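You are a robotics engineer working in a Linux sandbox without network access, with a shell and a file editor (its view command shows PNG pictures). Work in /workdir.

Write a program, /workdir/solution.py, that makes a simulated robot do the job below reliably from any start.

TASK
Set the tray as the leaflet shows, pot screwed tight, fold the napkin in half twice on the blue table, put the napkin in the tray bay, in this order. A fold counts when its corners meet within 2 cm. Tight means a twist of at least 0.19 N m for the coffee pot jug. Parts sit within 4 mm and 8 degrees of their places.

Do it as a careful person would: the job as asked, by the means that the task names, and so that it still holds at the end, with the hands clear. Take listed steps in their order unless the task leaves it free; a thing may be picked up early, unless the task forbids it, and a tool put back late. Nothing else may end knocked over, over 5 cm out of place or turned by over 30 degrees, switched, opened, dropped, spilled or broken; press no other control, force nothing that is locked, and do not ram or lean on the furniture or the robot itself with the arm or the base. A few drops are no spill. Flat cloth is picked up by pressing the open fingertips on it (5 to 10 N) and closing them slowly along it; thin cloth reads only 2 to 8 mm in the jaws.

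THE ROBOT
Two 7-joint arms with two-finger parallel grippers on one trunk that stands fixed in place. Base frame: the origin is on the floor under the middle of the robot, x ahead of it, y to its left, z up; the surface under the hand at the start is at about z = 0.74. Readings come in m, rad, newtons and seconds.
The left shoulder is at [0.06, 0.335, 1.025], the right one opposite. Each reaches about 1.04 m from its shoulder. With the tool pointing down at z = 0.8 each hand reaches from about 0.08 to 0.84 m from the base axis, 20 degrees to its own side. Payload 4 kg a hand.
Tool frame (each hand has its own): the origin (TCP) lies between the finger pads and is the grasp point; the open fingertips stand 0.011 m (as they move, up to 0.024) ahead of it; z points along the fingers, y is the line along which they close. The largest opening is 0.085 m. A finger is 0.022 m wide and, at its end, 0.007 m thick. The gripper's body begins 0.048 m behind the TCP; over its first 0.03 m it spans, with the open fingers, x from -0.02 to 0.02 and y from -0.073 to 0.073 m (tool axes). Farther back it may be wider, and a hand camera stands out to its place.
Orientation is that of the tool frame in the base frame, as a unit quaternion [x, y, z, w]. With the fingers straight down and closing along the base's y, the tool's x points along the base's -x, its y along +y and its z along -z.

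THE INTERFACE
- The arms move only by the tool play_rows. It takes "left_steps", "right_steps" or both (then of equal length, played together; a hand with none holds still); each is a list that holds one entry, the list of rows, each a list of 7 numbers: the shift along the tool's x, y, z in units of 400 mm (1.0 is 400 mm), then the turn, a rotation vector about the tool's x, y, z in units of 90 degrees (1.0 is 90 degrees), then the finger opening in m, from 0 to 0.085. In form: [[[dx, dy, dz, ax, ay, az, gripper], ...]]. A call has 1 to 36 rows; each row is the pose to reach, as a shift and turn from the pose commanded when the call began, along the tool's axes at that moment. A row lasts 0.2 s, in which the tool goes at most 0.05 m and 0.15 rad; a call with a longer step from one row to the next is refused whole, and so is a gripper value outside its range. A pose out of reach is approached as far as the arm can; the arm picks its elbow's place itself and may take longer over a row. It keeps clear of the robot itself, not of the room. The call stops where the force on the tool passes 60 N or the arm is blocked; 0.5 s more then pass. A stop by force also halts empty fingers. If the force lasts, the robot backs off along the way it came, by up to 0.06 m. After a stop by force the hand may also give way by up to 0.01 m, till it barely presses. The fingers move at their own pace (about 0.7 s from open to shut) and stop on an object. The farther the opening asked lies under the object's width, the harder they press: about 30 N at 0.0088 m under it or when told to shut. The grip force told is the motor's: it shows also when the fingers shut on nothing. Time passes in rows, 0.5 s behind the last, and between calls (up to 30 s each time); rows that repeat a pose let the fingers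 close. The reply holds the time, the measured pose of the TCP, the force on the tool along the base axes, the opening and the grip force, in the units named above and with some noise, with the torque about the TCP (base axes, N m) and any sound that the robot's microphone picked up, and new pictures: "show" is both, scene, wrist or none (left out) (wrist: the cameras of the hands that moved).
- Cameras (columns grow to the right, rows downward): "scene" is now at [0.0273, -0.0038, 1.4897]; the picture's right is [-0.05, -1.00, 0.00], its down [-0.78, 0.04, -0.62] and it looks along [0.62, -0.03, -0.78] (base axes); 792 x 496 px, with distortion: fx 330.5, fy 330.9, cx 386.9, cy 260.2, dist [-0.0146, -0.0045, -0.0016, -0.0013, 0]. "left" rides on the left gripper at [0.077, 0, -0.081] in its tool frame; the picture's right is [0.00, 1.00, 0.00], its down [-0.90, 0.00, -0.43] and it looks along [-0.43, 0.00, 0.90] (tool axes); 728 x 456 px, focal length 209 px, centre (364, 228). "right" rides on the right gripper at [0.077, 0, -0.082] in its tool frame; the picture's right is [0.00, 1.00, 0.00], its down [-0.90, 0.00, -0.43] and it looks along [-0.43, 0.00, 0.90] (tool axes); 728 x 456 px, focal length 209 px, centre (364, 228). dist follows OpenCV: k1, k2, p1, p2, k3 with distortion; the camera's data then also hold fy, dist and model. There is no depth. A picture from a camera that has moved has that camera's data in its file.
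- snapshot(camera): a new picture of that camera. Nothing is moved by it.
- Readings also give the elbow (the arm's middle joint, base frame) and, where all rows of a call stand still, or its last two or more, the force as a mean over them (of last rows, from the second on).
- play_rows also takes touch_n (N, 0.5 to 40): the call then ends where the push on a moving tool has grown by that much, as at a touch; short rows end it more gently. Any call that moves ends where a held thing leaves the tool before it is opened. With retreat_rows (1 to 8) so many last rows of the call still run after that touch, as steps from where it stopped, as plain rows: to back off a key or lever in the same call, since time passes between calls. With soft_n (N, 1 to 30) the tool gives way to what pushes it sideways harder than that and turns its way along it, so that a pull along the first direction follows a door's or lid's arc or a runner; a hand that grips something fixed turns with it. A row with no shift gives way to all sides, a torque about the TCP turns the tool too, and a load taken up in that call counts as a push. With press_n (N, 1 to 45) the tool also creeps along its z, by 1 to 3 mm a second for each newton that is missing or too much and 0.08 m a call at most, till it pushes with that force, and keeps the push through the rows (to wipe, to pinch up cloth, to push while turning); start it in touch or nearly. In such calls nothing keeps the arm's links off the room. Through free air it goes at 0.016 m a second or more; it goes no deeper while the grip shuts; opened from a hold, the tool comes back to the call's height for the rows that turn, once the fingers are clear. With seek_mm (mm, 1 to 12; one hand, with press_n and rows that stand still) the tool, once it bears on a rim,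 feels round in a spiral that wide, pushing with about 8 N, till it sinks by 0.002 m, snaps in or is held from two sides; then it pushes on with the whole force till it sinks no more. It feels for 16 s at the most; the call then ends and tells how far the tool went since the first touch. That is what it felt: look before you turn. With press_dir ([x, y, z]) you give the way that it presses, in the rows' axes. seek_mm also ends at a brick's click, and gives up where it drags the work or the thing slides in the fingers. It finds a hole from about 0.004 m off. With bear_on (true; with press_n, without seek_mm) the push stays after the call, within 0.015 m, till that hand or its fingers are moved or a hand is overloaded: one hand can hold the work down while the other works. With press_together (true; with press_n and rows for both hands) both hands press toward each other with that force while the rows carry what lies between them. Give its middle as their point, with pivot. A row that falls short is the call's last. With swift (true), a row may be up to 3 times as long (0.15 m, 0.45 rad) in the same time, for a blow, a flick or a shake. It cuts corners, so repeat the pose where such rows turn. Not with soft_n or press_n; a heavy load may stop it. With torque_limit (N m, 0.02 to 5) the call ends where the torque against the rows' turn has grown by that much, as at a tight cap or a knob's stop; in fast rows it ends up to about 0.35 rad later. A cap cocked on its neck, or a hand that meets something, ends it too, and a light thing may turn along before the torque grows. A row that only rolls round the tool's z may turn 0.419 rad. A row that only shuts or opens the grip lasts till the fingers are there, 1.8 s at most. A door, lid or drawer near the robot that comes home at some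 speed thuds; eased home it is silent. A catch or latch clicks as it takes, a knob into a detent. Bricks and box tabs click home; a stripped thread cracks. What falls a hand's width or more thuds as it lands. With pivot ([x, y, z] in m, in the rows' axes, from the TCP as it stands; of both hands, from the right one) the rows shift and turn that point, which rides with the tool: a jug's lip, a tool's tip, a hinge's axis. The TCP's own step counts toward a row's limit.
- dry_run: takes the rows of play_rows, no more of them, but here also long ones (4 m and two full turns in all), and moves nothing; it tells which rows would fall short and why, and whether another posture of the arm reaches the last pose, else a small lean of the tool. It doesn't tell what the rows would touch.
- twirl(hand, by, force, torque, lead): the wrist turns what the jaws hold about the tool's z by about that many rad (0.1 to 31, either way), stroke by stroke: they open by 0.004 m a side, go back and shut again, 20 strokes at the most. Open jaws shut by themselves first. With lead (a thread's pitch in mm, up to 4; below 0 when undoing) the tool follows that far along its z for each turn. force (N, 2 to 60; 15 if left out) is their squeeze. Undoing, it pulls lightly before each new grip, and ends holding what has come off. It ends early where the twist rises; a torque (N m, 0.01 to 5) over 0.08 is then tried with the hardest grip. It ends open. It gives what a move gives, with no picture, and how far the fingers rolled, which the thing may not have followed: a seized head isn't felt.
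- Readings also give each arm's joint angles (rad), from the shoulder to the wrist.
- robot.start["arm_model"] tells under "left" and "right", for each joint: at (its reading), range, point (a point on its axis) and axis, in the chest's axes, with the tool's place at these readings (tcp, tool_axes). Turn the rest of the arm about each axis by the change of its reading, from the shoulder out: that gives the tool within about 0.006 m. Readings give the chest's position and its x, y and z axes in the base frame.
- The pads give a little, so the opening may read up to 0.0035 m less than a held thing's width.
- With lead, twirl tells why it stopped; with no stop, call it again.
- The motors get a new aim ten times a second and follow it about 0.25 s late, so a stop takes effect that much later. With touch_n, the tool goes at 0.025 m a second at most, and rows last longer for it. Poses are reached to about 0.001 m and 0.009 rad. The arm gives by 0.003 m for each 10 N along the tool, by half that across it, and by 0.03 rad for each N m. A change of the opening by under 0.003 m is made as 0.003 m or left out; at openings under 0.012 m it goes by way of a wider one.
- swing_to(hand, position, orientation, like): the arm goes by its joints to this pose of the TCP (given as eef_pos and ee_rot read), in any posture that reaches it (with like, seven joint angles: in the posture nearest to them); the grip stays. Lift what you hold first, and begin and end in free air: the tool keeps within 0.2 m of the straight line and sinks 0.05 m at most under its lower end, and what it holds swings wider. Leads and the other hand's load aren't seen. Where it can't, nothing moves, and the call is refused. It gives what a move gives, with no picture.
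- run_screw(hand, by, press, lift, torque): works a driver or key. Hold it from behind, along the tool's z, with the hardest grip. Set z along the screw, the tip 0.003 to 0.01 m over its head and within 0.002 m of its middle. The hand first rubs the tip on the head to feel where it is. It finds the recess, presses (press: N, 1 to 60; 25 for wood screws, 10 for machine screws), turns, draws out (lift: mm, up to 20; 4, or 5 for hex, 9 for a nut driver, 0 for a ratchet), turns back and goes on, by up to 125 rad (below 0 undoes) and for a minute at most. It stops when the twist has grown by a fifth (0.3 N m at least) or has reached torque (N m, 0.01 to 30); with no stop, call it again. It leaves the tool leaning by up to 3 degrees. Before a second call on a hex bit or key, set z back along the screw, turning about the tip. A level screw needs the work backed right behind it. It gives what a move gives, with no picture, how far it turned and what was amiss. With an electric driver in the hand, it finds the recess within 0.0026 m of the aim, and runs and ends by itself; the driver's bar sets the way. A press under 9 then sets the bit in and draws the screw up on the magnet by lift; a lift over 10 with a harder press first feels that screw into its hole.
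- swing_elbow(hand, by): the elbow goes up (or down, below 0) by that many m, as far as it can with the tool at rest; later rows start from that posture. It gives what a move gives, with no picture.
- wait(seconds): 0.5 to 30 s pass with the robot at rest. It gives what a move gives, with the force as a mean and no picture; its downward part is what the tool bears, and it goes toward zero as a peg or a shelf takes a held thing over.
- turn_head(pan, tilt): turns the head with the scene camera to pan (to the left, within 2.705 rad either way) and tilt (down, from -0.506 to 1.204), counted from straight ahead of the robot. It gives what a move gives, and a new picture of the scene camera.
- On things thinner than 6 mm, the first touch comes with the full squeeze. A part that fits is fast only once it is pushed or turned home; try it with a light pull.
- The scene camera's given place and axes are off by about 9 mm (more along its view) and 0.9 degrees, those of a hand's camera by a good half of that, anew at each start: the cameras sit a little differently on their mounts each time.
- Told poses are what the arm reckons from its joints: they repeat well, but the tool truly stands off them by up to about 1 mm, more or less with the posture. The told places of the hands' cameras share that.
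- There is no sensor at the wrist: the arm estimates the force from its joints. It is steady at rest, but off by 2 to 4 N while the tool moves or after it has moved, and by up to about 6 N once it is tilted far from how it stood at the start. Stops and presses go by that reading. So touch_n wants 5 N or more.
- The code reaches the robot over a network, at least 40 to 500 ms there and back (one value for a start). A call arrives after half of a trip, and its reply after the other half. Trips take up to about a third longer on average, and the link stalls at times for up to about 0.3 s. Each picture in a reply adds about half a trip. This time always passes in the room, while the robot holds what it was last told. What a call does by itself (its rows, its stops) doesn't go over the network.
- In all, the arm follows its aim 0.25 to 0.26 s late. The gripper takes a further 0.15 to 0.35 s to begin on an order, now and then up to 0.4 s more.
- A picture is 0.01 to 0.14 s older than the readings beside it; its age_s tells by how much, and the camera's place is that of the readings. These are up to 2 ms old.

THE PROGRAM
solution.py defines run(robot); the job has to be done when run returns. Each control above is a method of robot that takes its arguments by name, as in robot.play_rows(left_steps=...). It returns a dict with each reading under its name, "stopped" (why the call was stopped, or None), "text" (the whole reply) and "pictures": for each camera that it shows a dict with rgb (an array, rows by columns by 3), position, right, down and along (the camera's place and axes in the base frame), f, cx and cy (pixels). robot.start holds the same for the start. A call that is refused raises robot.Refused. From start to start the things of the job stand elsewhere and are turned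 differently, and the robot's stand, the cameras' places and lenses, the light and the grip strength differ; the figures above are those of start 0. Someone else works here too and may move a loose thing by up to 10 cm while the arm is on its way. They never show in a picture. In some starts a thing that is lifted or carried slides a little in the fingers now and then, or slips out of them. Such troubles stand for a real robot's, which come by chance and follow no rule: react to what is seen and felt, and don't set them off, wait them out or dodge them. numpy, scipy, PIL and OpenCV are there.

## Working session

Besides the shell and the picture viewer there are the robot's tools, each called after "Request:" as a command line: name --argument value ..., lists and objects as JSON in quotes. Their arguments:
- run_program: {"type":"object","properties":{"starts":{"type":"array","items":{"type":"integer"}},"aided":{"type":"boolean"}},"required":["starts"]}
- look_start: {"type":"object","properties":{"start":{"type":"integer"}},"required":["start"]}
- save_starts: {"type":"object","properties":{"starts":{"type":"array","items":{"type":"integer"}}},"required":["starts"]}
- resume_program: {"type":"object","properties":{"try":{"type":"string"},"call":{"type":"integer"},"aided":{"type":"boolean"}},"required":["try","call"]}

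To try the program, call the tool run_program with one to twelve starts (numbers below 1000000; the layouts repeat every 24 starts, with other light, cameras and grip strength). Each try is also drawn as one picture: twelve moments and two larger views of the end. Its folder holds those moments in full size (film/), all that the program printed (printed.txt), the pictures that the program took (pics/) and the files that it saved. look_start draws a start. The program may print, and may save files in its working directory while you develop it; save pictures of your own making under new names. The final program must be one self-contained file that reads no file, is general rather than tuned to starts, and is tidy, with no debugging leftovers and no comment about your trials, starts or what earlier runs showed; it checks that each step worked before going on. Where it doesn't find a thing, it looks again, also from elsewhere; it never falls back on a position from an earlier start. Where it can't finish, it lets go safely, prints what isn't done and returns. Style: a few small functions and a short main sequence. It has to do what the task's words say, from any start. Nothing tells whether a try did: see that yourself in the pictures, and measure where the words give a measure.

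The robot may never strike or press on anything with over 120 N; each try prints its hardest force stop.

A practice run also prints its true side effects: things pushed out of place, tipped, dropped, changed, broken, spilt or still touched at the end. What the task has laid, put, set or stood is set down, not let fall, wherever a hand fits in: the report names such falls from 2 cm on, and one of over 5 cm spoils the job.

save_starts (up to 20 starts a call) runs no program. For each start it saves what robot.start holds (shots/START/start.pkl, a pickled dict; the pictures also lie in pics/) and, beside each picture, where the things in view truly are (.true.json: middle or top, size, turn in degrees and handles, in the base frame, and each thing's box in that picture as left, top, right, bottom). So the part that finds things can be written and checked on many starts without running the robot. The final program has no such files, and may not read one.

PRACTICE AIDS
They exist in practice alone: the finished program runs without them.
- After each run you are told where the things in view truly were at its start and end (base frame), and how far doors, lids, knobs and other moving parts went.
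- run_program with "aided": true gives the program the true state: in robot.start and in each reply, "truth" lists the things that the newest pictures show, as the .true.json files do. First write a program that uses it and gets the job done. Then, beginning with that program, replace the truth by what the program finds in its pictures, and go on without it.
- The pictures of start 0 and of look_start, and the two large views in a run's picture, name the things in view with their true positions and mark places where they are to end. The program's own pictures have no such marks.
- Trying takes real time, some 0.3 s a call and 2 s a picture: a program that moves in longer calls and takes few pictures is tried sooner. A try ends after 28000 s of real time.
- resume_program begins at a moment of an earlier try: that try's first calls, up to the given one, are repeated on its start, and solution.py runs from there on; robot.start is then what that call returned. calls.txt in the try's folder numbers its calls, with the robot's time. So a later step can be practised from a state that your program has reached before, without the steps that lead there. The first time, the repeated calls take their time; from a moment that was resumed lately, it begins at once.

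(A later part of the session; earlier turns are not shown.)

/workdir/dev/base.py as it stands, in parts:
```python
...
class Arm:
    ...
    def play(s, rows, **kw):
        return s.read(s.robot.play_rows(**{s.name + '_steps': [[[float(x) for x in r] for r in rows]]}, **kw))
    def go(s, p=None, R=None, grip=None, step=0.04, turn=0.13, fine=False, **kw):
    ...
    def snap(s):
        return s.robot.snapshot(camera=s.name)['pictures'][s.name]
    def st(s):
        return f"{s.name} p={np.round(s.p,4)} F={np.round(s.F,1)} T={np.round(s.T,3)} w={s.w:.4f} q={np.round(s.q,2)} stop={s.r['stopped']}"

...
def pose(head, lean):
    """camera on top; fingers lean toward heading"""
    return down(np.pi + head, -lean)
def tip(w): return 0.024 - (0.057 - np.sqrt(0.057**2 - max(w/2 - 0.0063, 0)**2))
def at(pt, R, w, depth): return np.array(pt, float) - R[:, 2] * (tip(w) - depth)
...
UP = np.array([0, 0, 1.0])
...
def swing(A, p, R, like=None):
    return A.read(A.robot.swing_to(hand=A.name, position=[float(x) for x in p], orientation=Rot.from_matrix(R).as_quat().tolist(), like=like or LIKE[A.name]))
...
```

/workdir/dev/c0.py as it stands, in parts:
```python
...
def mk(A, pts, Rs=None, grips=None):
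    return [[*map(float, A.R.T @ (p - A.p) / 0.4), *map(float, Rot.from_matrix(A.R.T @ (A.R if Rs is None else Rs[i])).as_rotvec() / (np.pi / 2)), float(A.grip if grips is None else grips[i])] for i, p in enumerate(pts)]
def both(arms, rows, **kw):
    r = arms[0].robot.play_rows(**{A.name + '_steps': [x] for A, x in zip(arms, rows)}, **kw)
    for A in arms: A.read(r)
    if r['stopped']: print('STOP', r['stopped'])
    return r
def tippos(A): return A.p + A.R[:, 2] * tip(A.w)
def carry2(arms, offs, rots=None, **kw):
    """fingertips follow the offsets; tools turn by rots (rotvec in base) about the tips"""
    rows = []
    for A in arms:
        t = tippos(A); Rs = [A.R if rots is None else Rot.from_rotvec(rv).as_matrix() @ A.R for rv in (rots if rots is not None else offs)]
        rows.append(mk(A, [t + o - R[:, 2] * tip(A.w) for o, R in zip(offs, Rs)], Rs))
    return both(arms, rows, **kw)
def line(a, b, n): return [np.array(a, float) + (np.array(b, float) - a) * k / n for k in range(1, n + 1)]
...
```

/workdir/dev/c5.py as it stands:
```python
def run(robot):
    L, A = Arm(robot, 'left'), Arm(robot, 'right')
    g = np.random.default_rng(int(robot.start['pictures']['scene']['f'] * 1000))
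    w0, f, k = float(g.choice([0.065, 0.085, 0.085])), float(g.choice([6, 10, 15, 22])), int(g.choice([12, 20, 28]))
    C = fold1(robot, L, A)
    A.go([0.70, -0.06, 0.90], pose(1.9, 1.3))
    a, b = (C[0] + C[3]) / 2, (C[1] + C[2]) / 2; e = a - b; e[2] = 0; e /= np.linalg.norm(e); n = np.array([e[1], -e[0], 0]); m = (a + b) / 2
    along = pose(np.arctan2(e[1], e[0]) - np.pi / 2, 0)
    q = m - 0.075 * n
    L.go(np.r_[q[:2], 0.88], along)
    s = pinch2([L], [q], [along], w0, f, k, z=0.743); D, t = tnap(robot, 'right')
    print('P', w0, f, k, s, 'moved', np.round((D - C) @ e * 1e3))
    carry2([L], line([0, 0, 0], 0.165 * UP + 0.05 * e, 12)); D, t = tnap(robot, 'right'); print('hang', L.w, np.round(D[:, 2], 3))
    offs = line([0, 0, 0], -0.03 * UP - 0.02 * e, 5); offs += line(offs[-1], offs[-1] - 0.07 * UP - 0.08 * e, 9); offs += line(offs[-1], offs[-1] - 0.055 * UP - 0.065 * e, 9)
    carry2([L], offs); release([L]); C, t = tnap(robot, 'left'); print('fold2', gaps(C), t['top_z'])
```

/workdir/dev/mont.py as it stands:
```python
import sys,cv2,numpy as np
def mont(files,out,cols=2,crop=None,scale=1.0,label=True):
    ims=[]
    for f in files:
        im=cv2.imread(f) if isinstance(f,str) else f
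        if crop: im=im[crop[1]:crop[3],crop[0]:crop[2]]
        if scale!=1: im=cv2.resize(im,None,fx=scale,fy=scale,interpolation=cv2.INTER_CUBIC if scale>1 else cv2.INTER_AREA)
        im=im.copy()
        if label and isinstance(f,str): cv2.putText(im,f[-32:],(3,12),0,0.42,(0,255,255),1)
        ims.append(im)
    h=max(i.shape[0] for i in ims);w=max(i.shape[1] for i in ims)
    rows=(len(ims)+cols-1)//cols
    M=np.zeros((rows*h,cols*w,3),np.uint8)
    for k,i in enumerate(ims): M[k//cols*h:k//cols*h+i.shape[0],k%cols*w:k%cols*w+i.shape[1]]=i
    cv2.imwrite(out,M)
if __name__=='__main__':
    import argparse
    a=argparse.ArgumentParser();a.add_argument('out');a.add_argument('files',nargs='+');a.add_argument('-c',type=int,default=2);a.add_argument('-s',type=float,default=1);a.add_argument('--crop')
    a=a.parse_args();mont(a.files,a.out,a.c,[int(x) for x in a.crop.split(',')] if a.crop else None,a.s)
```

View /workdir/v/a.png

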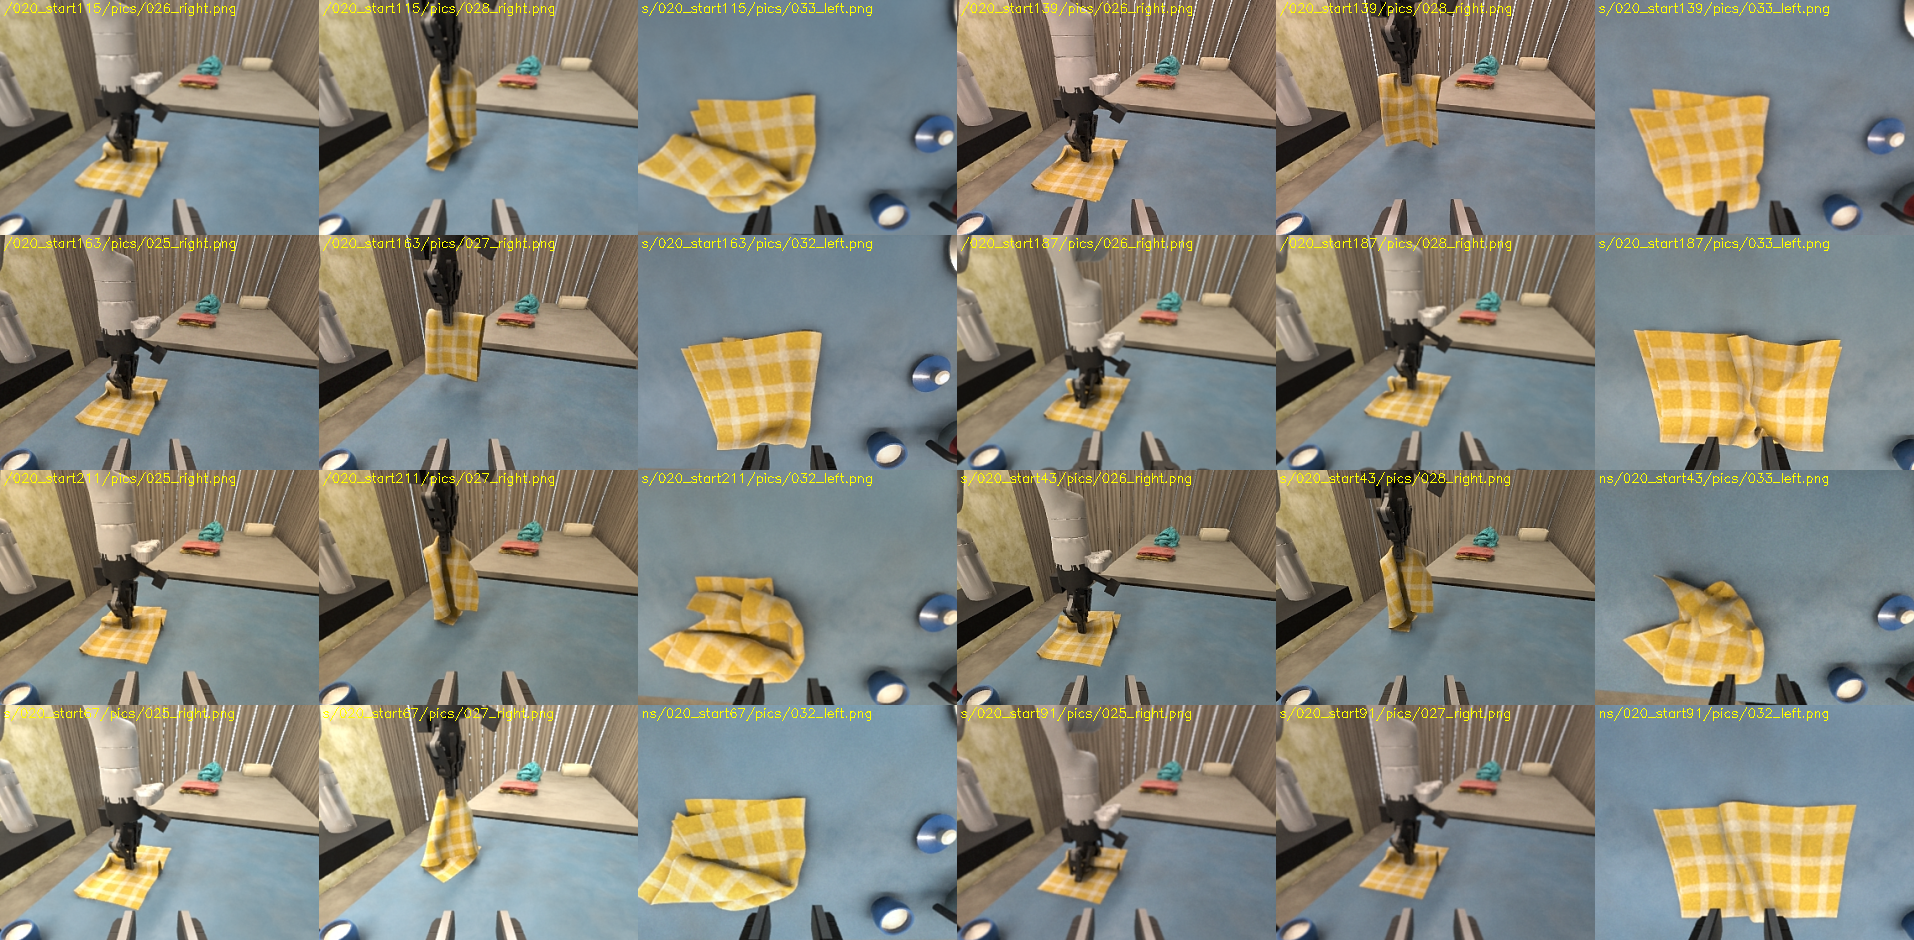

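```bash
cd /workdir
F=""; for s in 43 211 67 139; do d=runs/020_start$s; F="$F $(ls $d/pics/*scene.png | tail -1)"; done; python3 dev/mont.py v/a.png $F -c 4 --crop 300,200,500,400 -s 2.4
F=""; for s in 43 115 139 163; do d=runs/020_start$s; F="$F $(ls $d/pics/*right.png | tail -2)"; done; python3 dev/mont.py v/b.png $F -c 4 --crop 230,40,450,230 -s 2.2
```

```text
(no output)
```

View /workdir/v/a.png

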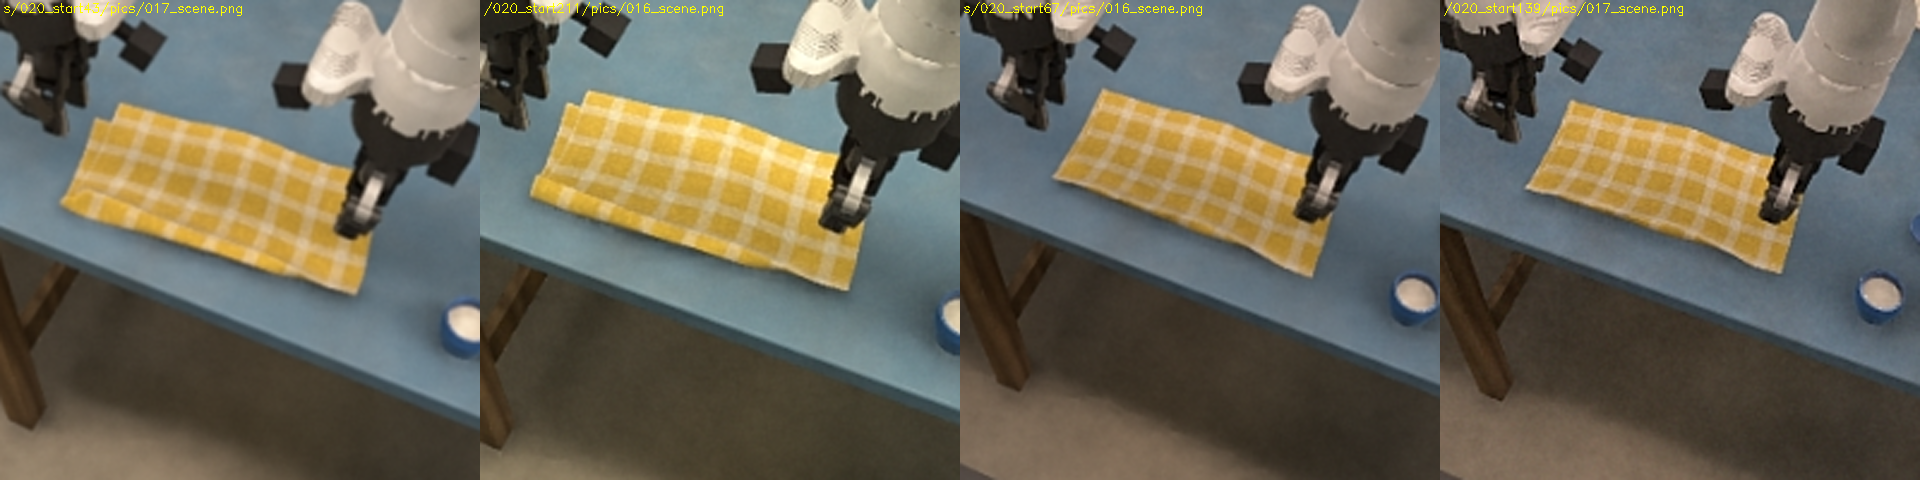

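View /workdir/v/b.png

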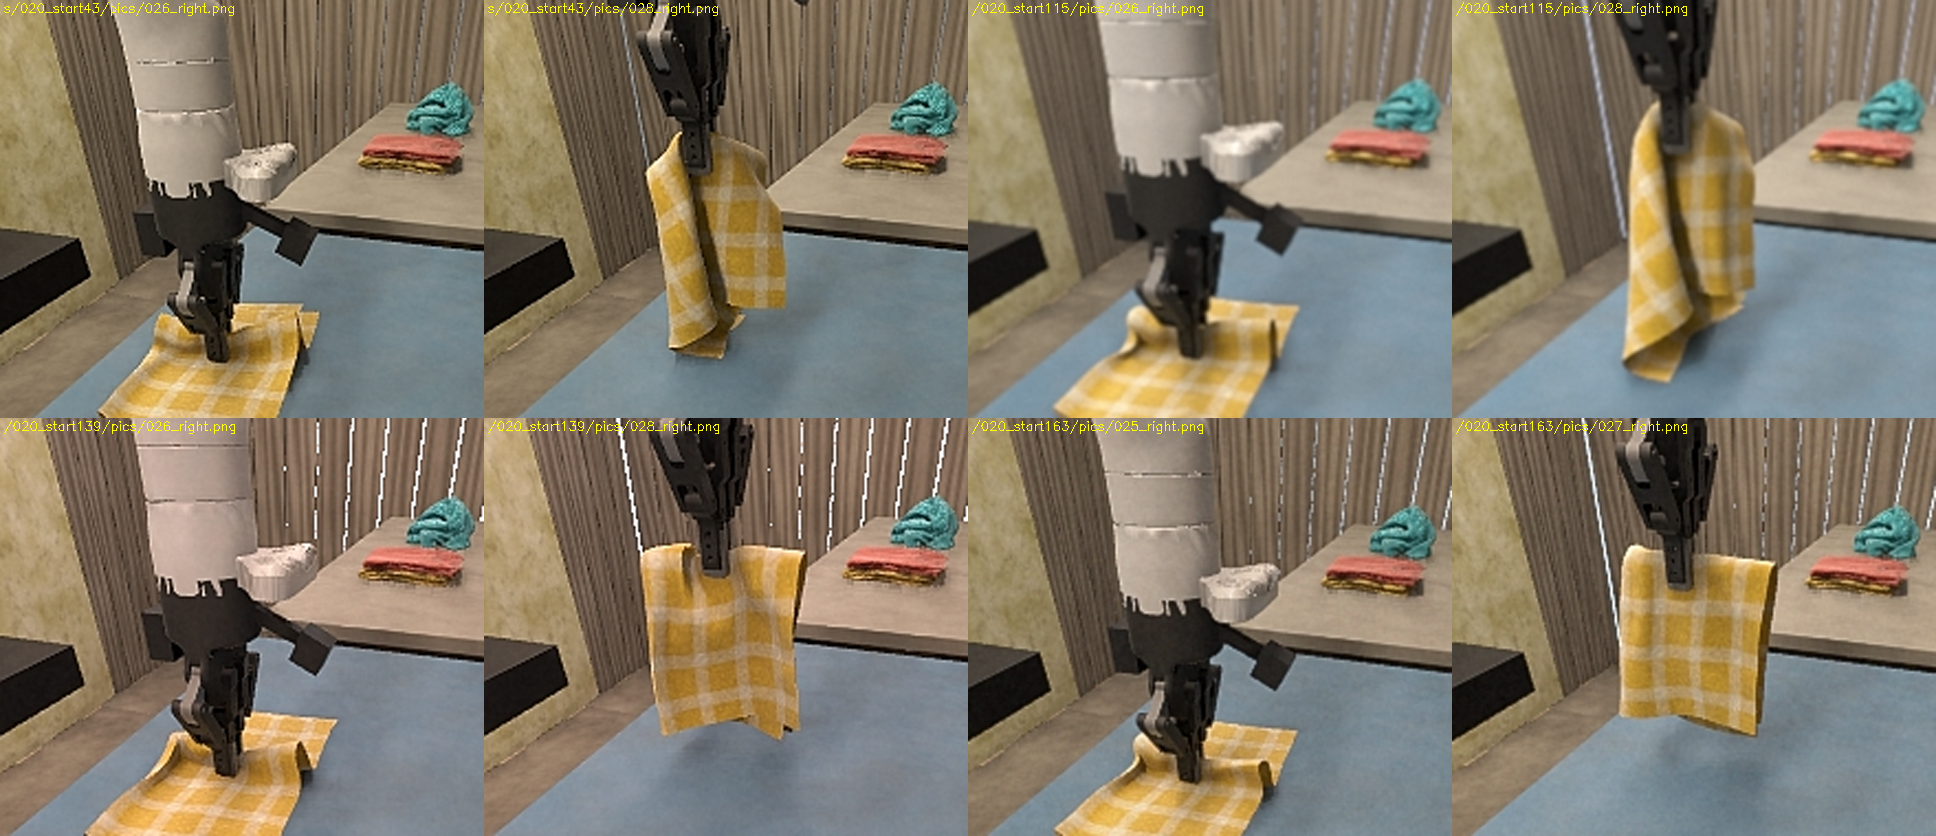

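```bash
cd /workdir; cat > dev/c6.py <<'EOF'
def run(robot):
    L, A = Arm(robot, 'left'), Arm(robot, 'right')
    C = np.array([t for t in robot.start['truth'] if t['name'] == 'napkin'][0]['own_corners'])
    C = C[np.argsort(C[:, 1])]; a, b = C[2:].mean(0), C[:2].mean(0); e = a - b; e[2] = 0; e /= np.linalg.norm(e); n = np.array([e[1], -e[0], 0])
    h = np.arctan2(e[1], e[0])
    swing(L, [a[0], a[1], 0.9], pose(h, 0), like=[-0.3, 0.8, -1, 1.5, 0.8, 1, -2])
    swing(A, [b[0], b[1] - 0.1, 0.92], pose(h, 1.0), like=[-0.3, 0.8, -1, 1.5, 0.8, 1, 0.8])
    # camera on the far side for the left hand; the right camera looks along the ridge
    q = b + 0.06 * e; R = pose(h, 0); w0 = 0.085
    p = at([*q[:2], 0.742], R, w0, 0); L.go(p + 0.05 * UP, R); L.go(p, R, step=0.01)
    A.go([b[0], b[1] - 0.035, 0.775], pose(h, 1.05), grip=0.085); print(A.st())
    ws = [0.085, 0.076, 0.064, 0.05, 0.035, 0.02, 0.0]
    for w1, w2 in zip(ws, ws[1:]):
        k = int((w1 - w2) / 0.0033); L.grip = w2
        L.play([[0] * 6 + [w1]] * 2 + [[0] * 6 + [w1 + (w2 - w1) * (i + 1) / k] for i in range(k)], press_n=6); A.snap(); print(L.w, L.p[2])
    A.go(A.p - 0.06 * e + 0.08 * UP)
    carry2([L], line([0, 0, 0], 0.03 * UP, 3)); A.snap(); print(L.w)
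EOF
cat dev/base.py dev/c0.py dev/c6.py > solution.py
```

```text
(no output)
```

Request:
run_program --starts '[19]' --aided true

```text
start 19: the program ran to its end; ended at 51 s after 20 calls; force stops 0; side effects: cafe napkin is still touched; picture: runs/021_start19/film.png
truly, at the start (base frame, m): coffee pot boiler middle [0.836, -0.073, 0.772], turned -102.0 degrees; coffee funnel middle [0.496, -0.315, 0.779], turned -97.0 degrees; filter gasket middle [0.487, -0.384, 0.762], turned -97.0 degrees; coffee pot lid middle [0.714, -0.078, 0.757], turned -68.0 degrees; demitasse middle [0.477, -0.476, 0.762], turned 150.0 degrees; demitasse middle [0.616, -0.626, 0.762], turned 51.0 degrees; blue sugar bowl middle [0.471, -0.034, 0.758], turned -80.0 degrees; sugar bowl lid middle [0.579, -0.07, 0.755], turned -172.0 degrees; coffee pot jug middle [0.487, -0.141, 0.775], turned 89.0 degrees; napkin middle [0.606, 0.219, 0.74], its own corners [[0.447, 0.374, 0.741], [0.452, 0.071, 0.741], [0.755, 0.07, 0.741], [0.751, 0.372, 0.742]], 100% lying open; blue table top [0.765, -0.1, 0.74], turned -90.0 degrees; tray bay top [0.67, -0.432, 0.745], turned -90.0 degrees; funnel rest middle [0.491, -0.35, 0.759], turned -97.0 degrees; coffee tray middle [0.67, -0.35, 0.75], turned -90.0 degrees
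truly, at the end (base frame, m): coffee pot boiler middle [0.836, -0.073, 0.772], turned -102.0 degrees; coffee funnel middle [0.496, -0.315, 0.779], turned -97.0 degrees; filter gasket middle [0.487, -0.384, 0.762], turned -97.0 degrees; coffee pot lid middle [0.714, -0.078, 0.757], turned -68.0 degrees; demitasse middle [0.477, -0.476, 0.762], turned 150.0 degrees; demitasse middle [0.616, -0.626, 0.762], turned 51.0 degrees; blue sugar bowl middle [0.471, -0.034, 0.758], turned -80.0 degrees; sugar bowl lid middle [0.579, -0.07, 0.755], turned -172.0 degrees; coffee pot jug middle [0.487, -0.141, 0.775], turned 89.0 degrees; napkin middle [0.608, 0.204, 0.749], its own corners [[0.451, 0.338, 0.741], [0.518, 0.052, 0.741], [0.697, 0.044, 0.741], [0.75, 0.342, 0.742]], 82% lying open; blue table top [0.765, -0.1, 0.74], turned -90.0 degrees; tray bay top [0.67, -0.432, 0.745], turned -90.0 degrees; coffee tray middle [0.67, -0.35, 0.75], turned -90.0 degrees; funnel rest middle [0.491, -0.35, 0.759], turned -97.0 degrees; coffee tray leaflet middle [0.99, -0.187, 0.873], turned -90.0 degrees
right p=[0.6042 0.0351 0.7747] F=[0.  1.8 0.4] T=[-0.14  0.37  0.16] w=0.0852 q=[-0.35  1.56 -1.19  1.39  0.32  0.53  1.42] stop=None
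0.0768 0.7554
0.0648 0.7588
0.0504 0.7618
0.0353 0.7643
0.0199 0.7652
0.0072 0.7655
0.006
```

```bash
cd /workdir; python3 dev/mont.py v/a.png $(ls runs/021_start19/pics/*right.png | grep -v 000_) -c 3 --crop 260,110,470,260 -s 3
```

```text
(no output)
```

View /workdir/v/a.png

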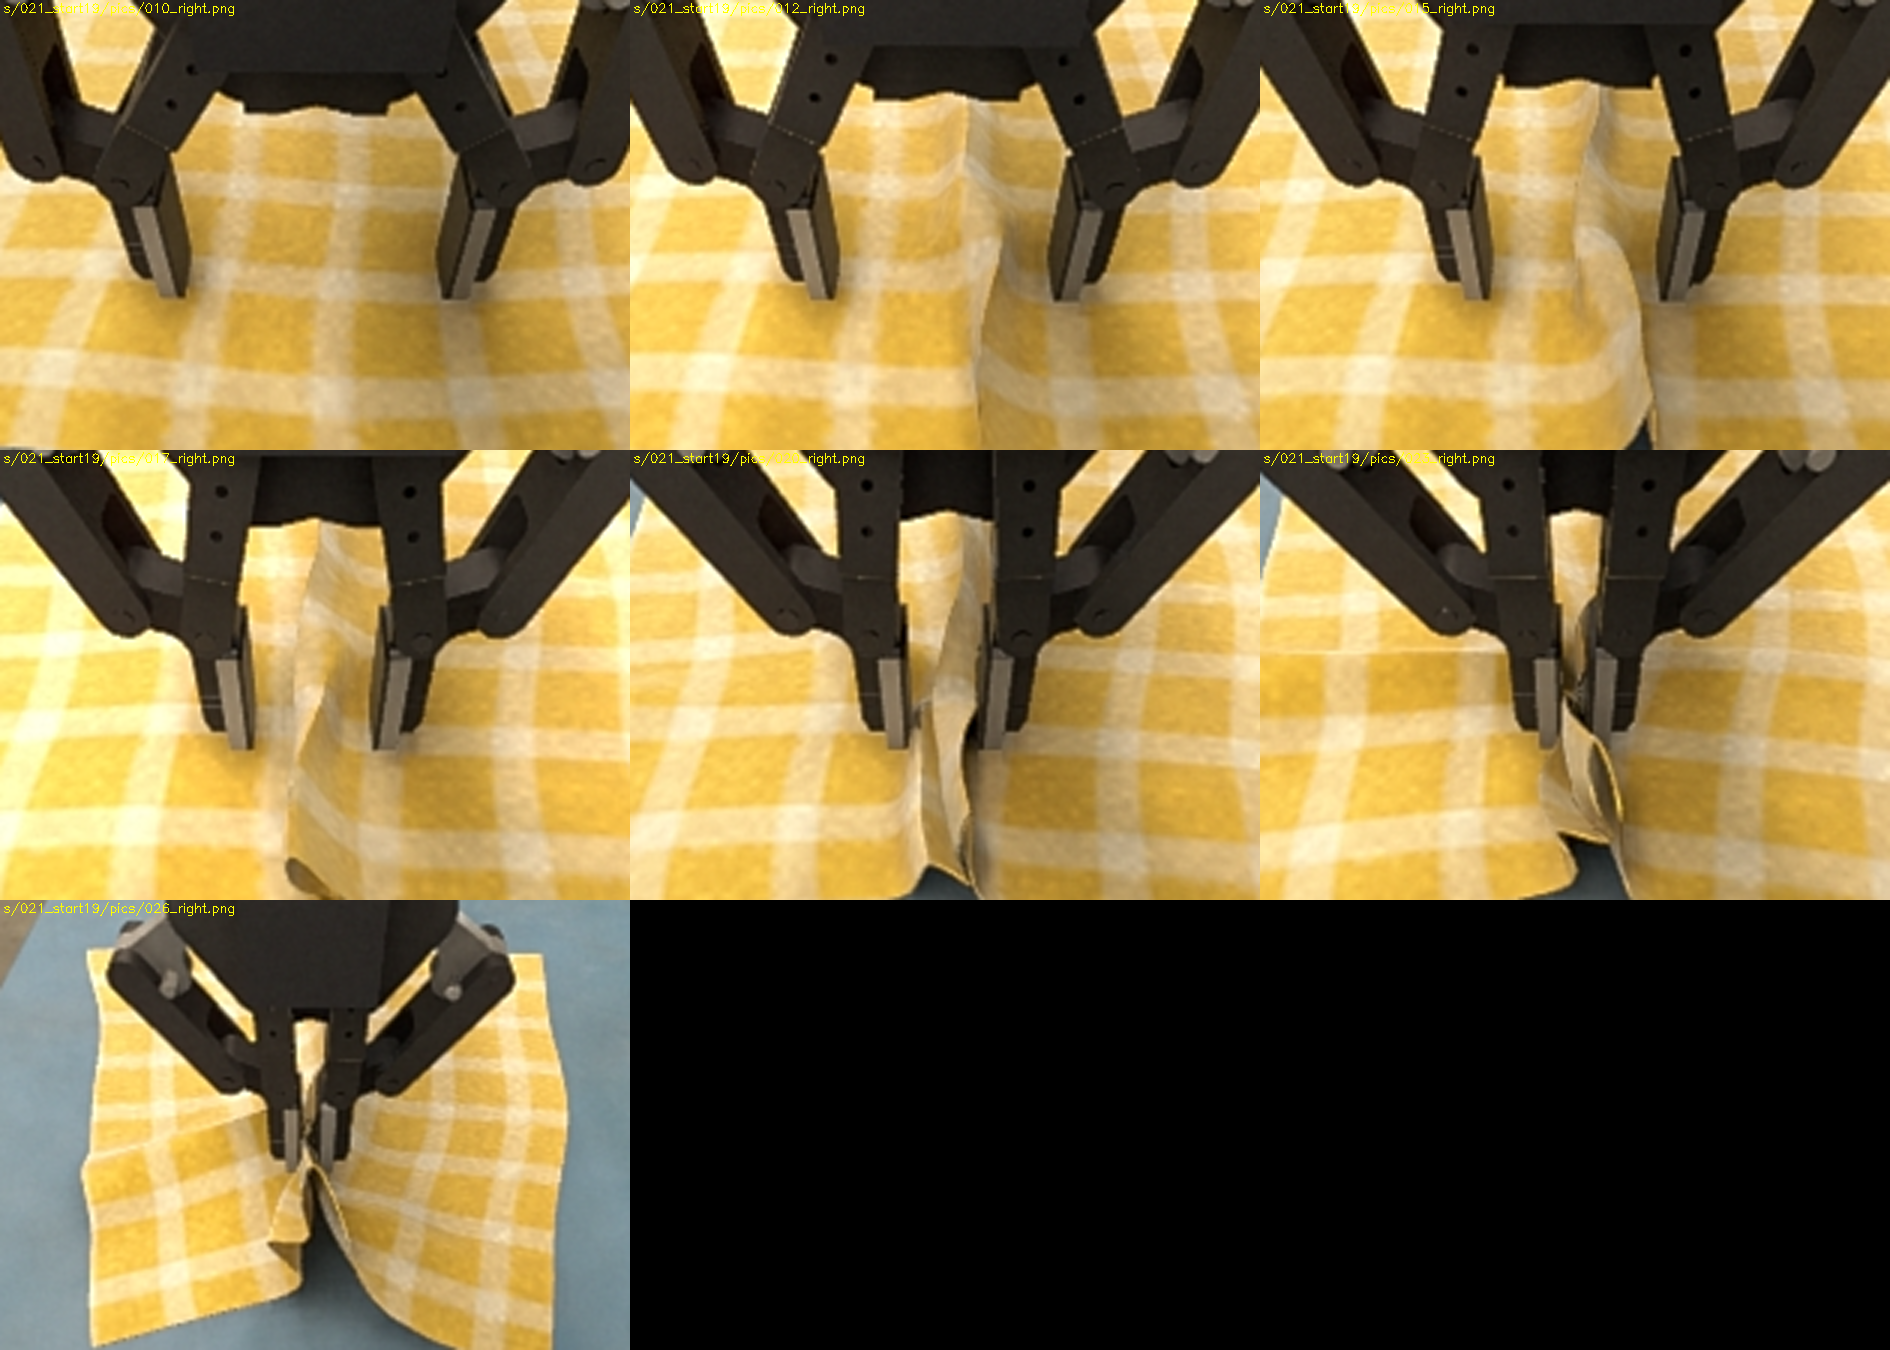

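```bash
cd /workdir
cat > dev/c7lib.py <<'EOF'
def TN(r):
    t = [t for t in r['truth'] if t['name'] == 'napkin'][0]; return np.array(t['own_corners']), t['top_z']
def mm(x): return '[' + ' '.join(str(int(round(v * 1e3))) for v in np.ravel(x)) + ']'
def tipsto(arms, paths, Rs, grips=None, **kw):
    """paths[i]: fingertip points, Rs[i]: tool axes"""
    return both(arms, [mk(A, [t - R[:, 2] * tip(A.w if grips is None else grips[j]) for j, (t, R) in enumerate(zip(P, RR))], RR, grips) for A, P, RR in zip(arms, paths, Rs)], **kw)
def pinch3(arms, pts, Rs, w0, f, z=0.742, shift=0.0, step=0.0032, **kw):
    ps = [at([*xy[:2], z], R, w0, 0) + 0.011 * abs(R[2, 0]) * UP for xy, R in zip(pts, Rs)]
    for A, p, R in zip(arms, ps, Rs): A.go(p + 0.04 * UP, R, grip=w0)
    both(arms, [mk(A, line(A.p, p + 0.003 * UP, 3), [R] * 3) for A, p, R in zip(arms, ps, Rs)])
    both(arms, [mk(A, line(A.p, p, 1), [R]) for A, p, R in zip(arms, ps, Rs)])
    n = int((w0 - 0.012) / step); ws = [w0] * 4 + [w0 - (w0 - 0.012) * k / n for k in range(1, n + 1)] + [0.0] * 3
    rows = [[0, shift * (w0 - w) / 2 / 0.4, 0, 0, 0, 0, w] for w in ws]
    for A in arms: A.grip = 0
    return both(arms, [rows] * len(arms), press_n=f, **kw)
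def lay(arms, m, hang, roll0, roll1, R0s, z0=0.74, end=0.008):
    """from hanging: sweep along m while coming down"""
    prof = line([0, tippos(arms[0])[2] - z0], [0.01, hang + 0.008], 3); prof += line(prof[-1], [0.055, hang - 0.016], 7); prof += line(prof[-1], [0.055 + (hang - 0.016 - end) * 1.12, end], 16)
    a = np.cross(UP, m); rolls = np.r_[np.full(10, roll0), np.linspace(roll0, roll1, 16)]
    paths = [[np.r_[tippos(A)[:2] + s * m[:2], z0 + h] for s, h in prof] for A in arms]
    return tipsto(arms, paths, [[Rot.from_rotvec(a * r).as_matrix() @ R for r in rolls] for R in R0s], show='scene')
def letgo(arms, m, w=0.024):
    ws = [0.012, 0.018, w, w]; paths = []
    for A in arms:
        y = A.R[:, 1] * -np.sign(A.R[:, 1] @ m); k = 1.0 if y[2] > 0.2 else 0.0
        paths.append([tippos(A) + k * y * x / 2 for x in ws]); A.grip = w
    tipsto(arms, paths, [[A.R] * 4 for A in arms], ws)
    tipsto(arms, [line(tippos(A), tippos(A) - 0.04 * A.R[:, 2], 4) + line(tippos(A) - 0.04 * A.R[:, 2], tippos(A) - 0.04 * A.R[:, 2] + 0.09 * UP, 3) for A in arms], [[A.R] * 7 for A in arms])
def hoist(arms, off, roll, m, R0s, n=12):
    a = np.cross(UP, m)
    return tipsto(arms, [[tippos(A) + off * np.array([(k / n) ** 2, (k / n) ** 2, k / n]) for k in range(1, n + 1)] for A in arms], [[Rot.from_rotvec(a * roll * (k / n) ** 2).as_matrix() @ R for k in range(1, n + 1)] for R in R0s], show='scene')
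def outline(pic, z):
    im = pic['rgb'].astype(float); m = ((im[..., 0] - im[..., 2] > 0.12 * im[..., 0]) & (im[..., 1] > 0.68 * im[..., 0]) & (im[..., 0] > 110)).astype(np.uint8)
    v, u = np.nonzero(cv2.morphologyEx(m, cv2.MORPH_OPEN, np.ones((3, 3))))
    d = np.array(pic['along']) + np.outer((u - pic['cx']) / pic['f'], pic['right']) + np.outer((v - pic['cy']) / pic['f'], pic['down'])
    o = np.array(pic['position']); return o + d * ((z - o[2]) / d[:, 2:])
EOF
cat > dev/c7.py <<'EOF'
def run(robot):
    L, A = Arm(robot, 'left'), Arm(robot, 'right')
    g = np.random.default_rng(int(robot.start['pictures']['scene']['f'] * 1000))
    w1, w2, f2, ro, w3 = float(g.choice([0.04, 0.046, 0.056])), float(g.choice([0.044, 0.05, 0.056, 0.06])), float(g.choice([4, 7])), float(g.choice([0.15, 0.8])), float(g.choice([0.022, 0.034]))
    C, _ = TN(robot.start)
    a, b = (C[0] + C[3]) / 2, (C[1] + C[2]) / 2; e = a - b; e[2] = 0; e /= np.linalg.norm(e); n = np.array([e[1], -e[0], 0]); h = np.arctan2(e[1], e[0])
    swing(A, [b[0], b[1] - 0.03, 0.9], pose(h, 0.2), like=[-0.3, 0.8, -1, 1.5, 0.8, 1, 0.8]); swing(L, [a[0], a[1], 0.9], pose(h - np.pi, 0), like=[-0.3, 0.8, -1, 1.5, 0.8, 1, 0.8])
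    robot.turn_head(pan=0.4, tilt=0.9)
    arms, Rs = [L, A], [pose(h - np.pi, 0), pose(h, 0.1)]
    D, z = TN(pinch3(arms, [a - 0.016 * e, b + 0.016 * e], Rs, w1, 7, show='scene')); s = f"F1 w0={w1} ro={ro} w={mm([L.w*10, A.w*10])} mv={mm((D - C) @ n)}"
    D, z = TN(hoist(arms, 0.17 * UP + 0.04 * n - 0.045 * e, 0.15, -n, Rs)); s += f" w={mm([L.w*10, A.w*10])} hz={mm(D[:, 2] - 0.74)}"
    D, z = TN(lay(arms, -n, 0.15 - w1 / 2, 0.15, ro, Rs)); s += f" laid={mm(D[3] - D[0])}{mm(D[2] - D[1])}"
    letgo(arms, -n); L.go([0.7, 0.4, 0.93], pose(-2.0, 0.6)); C, z = TN(robot.snapshot(camera='left')); print(s, f"free={mm(C[3] - C[0])}{mm(C[2] - C[1])} top={z}")
    q = C.mean(0) - 0.075 * n; R = pose(h - np.pi / 2, 0.1)
    A.go(np.r_[q[:2] - [0.02, 0.05], 0.86], R)
    D, z = TN(pinch3([A], [q], [R], w2, f2, z=0.743, show='scene')); s = f"F2 w0={w2} f={f2} w={A.w*1e3:.1f} mv={mm((D - C) @ e)} legs={mm((D - A.p) @ e)}"
    D, z = TN(hoist([A], 0.165 * UP + 0.07 * e, 0.5, -e, [R])); s += f" w={A.w*1e3:.1f} hz={mm(D[:, 2] - 0.74)}"; L.snap()
    if D[:, 2].min() < 0.745: print(s); return
    D, z = TN(lay([A], -e, 0.15 - w2 / 2, 0.5, ro, [R], end=0.01)); s += f" laid={mm((D - D.mean(0)) @ e)}"
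    letgo([A], -e); A.go(tippos(A) * [1, 1, 0] + [0, 0.03, 0.9], R); L.snap(); r = robot.snapshot(camera='right'); C, z = TN(r); print(s, f"free={mm((C - C.mean(0)) @ e)}{mm((C - C.mean(0)) @ n)} top={z}")
    P = outline(r['pictures']['right'], 0.748); c = C.mean(0) - 0.075 * n; P = P[(abs((P - c) @ n) < 0.015) & (abs((P - c) @ e + 0.1) < 0.095)]
    d = np.percentile((P - c) @ e, 0.5); q = c + e * (d + w3 - 0.025)
    D, z = TN(pinch3([A], [q], [R], 0.05, 6, z=0.745, shift=np.sign(R[:, 1] @ e), show='scene')); s = f"F3 in={w3} len={mm(-d)} w={A.w*1e3:.1f} mv={mm((D - C) @ e)}"; L.snap()
    D, z = TN(hoist([A], 0.165 * UP + 0.17 * e, 0.5, -e, [R])); s += f" w={A.w*1e3:.1f} hz={mm(D[:, 2] - 0.74)}"; L.snap()
    if D[:, 2].min() < 0.745: print(s); return
    D, z = TN(lay([A], -e, -d - w3, 0.5, ro, [R], end=0.01)); s += f" laid={mm((D - D.mean(0)) @ e)}"
    letgo([A], -e); C, z = TN(robot.snapshot(camera='left')); print(s, f"free={mm((C - C.mean(0)) @ e)}{mm((C - C.mean(0)) @ n)} top={z}")
EOF
cat dev/base.py dev/c0.py dev/c7lib.py dev/c7.py > solution.py
```

```text
(no output)
```

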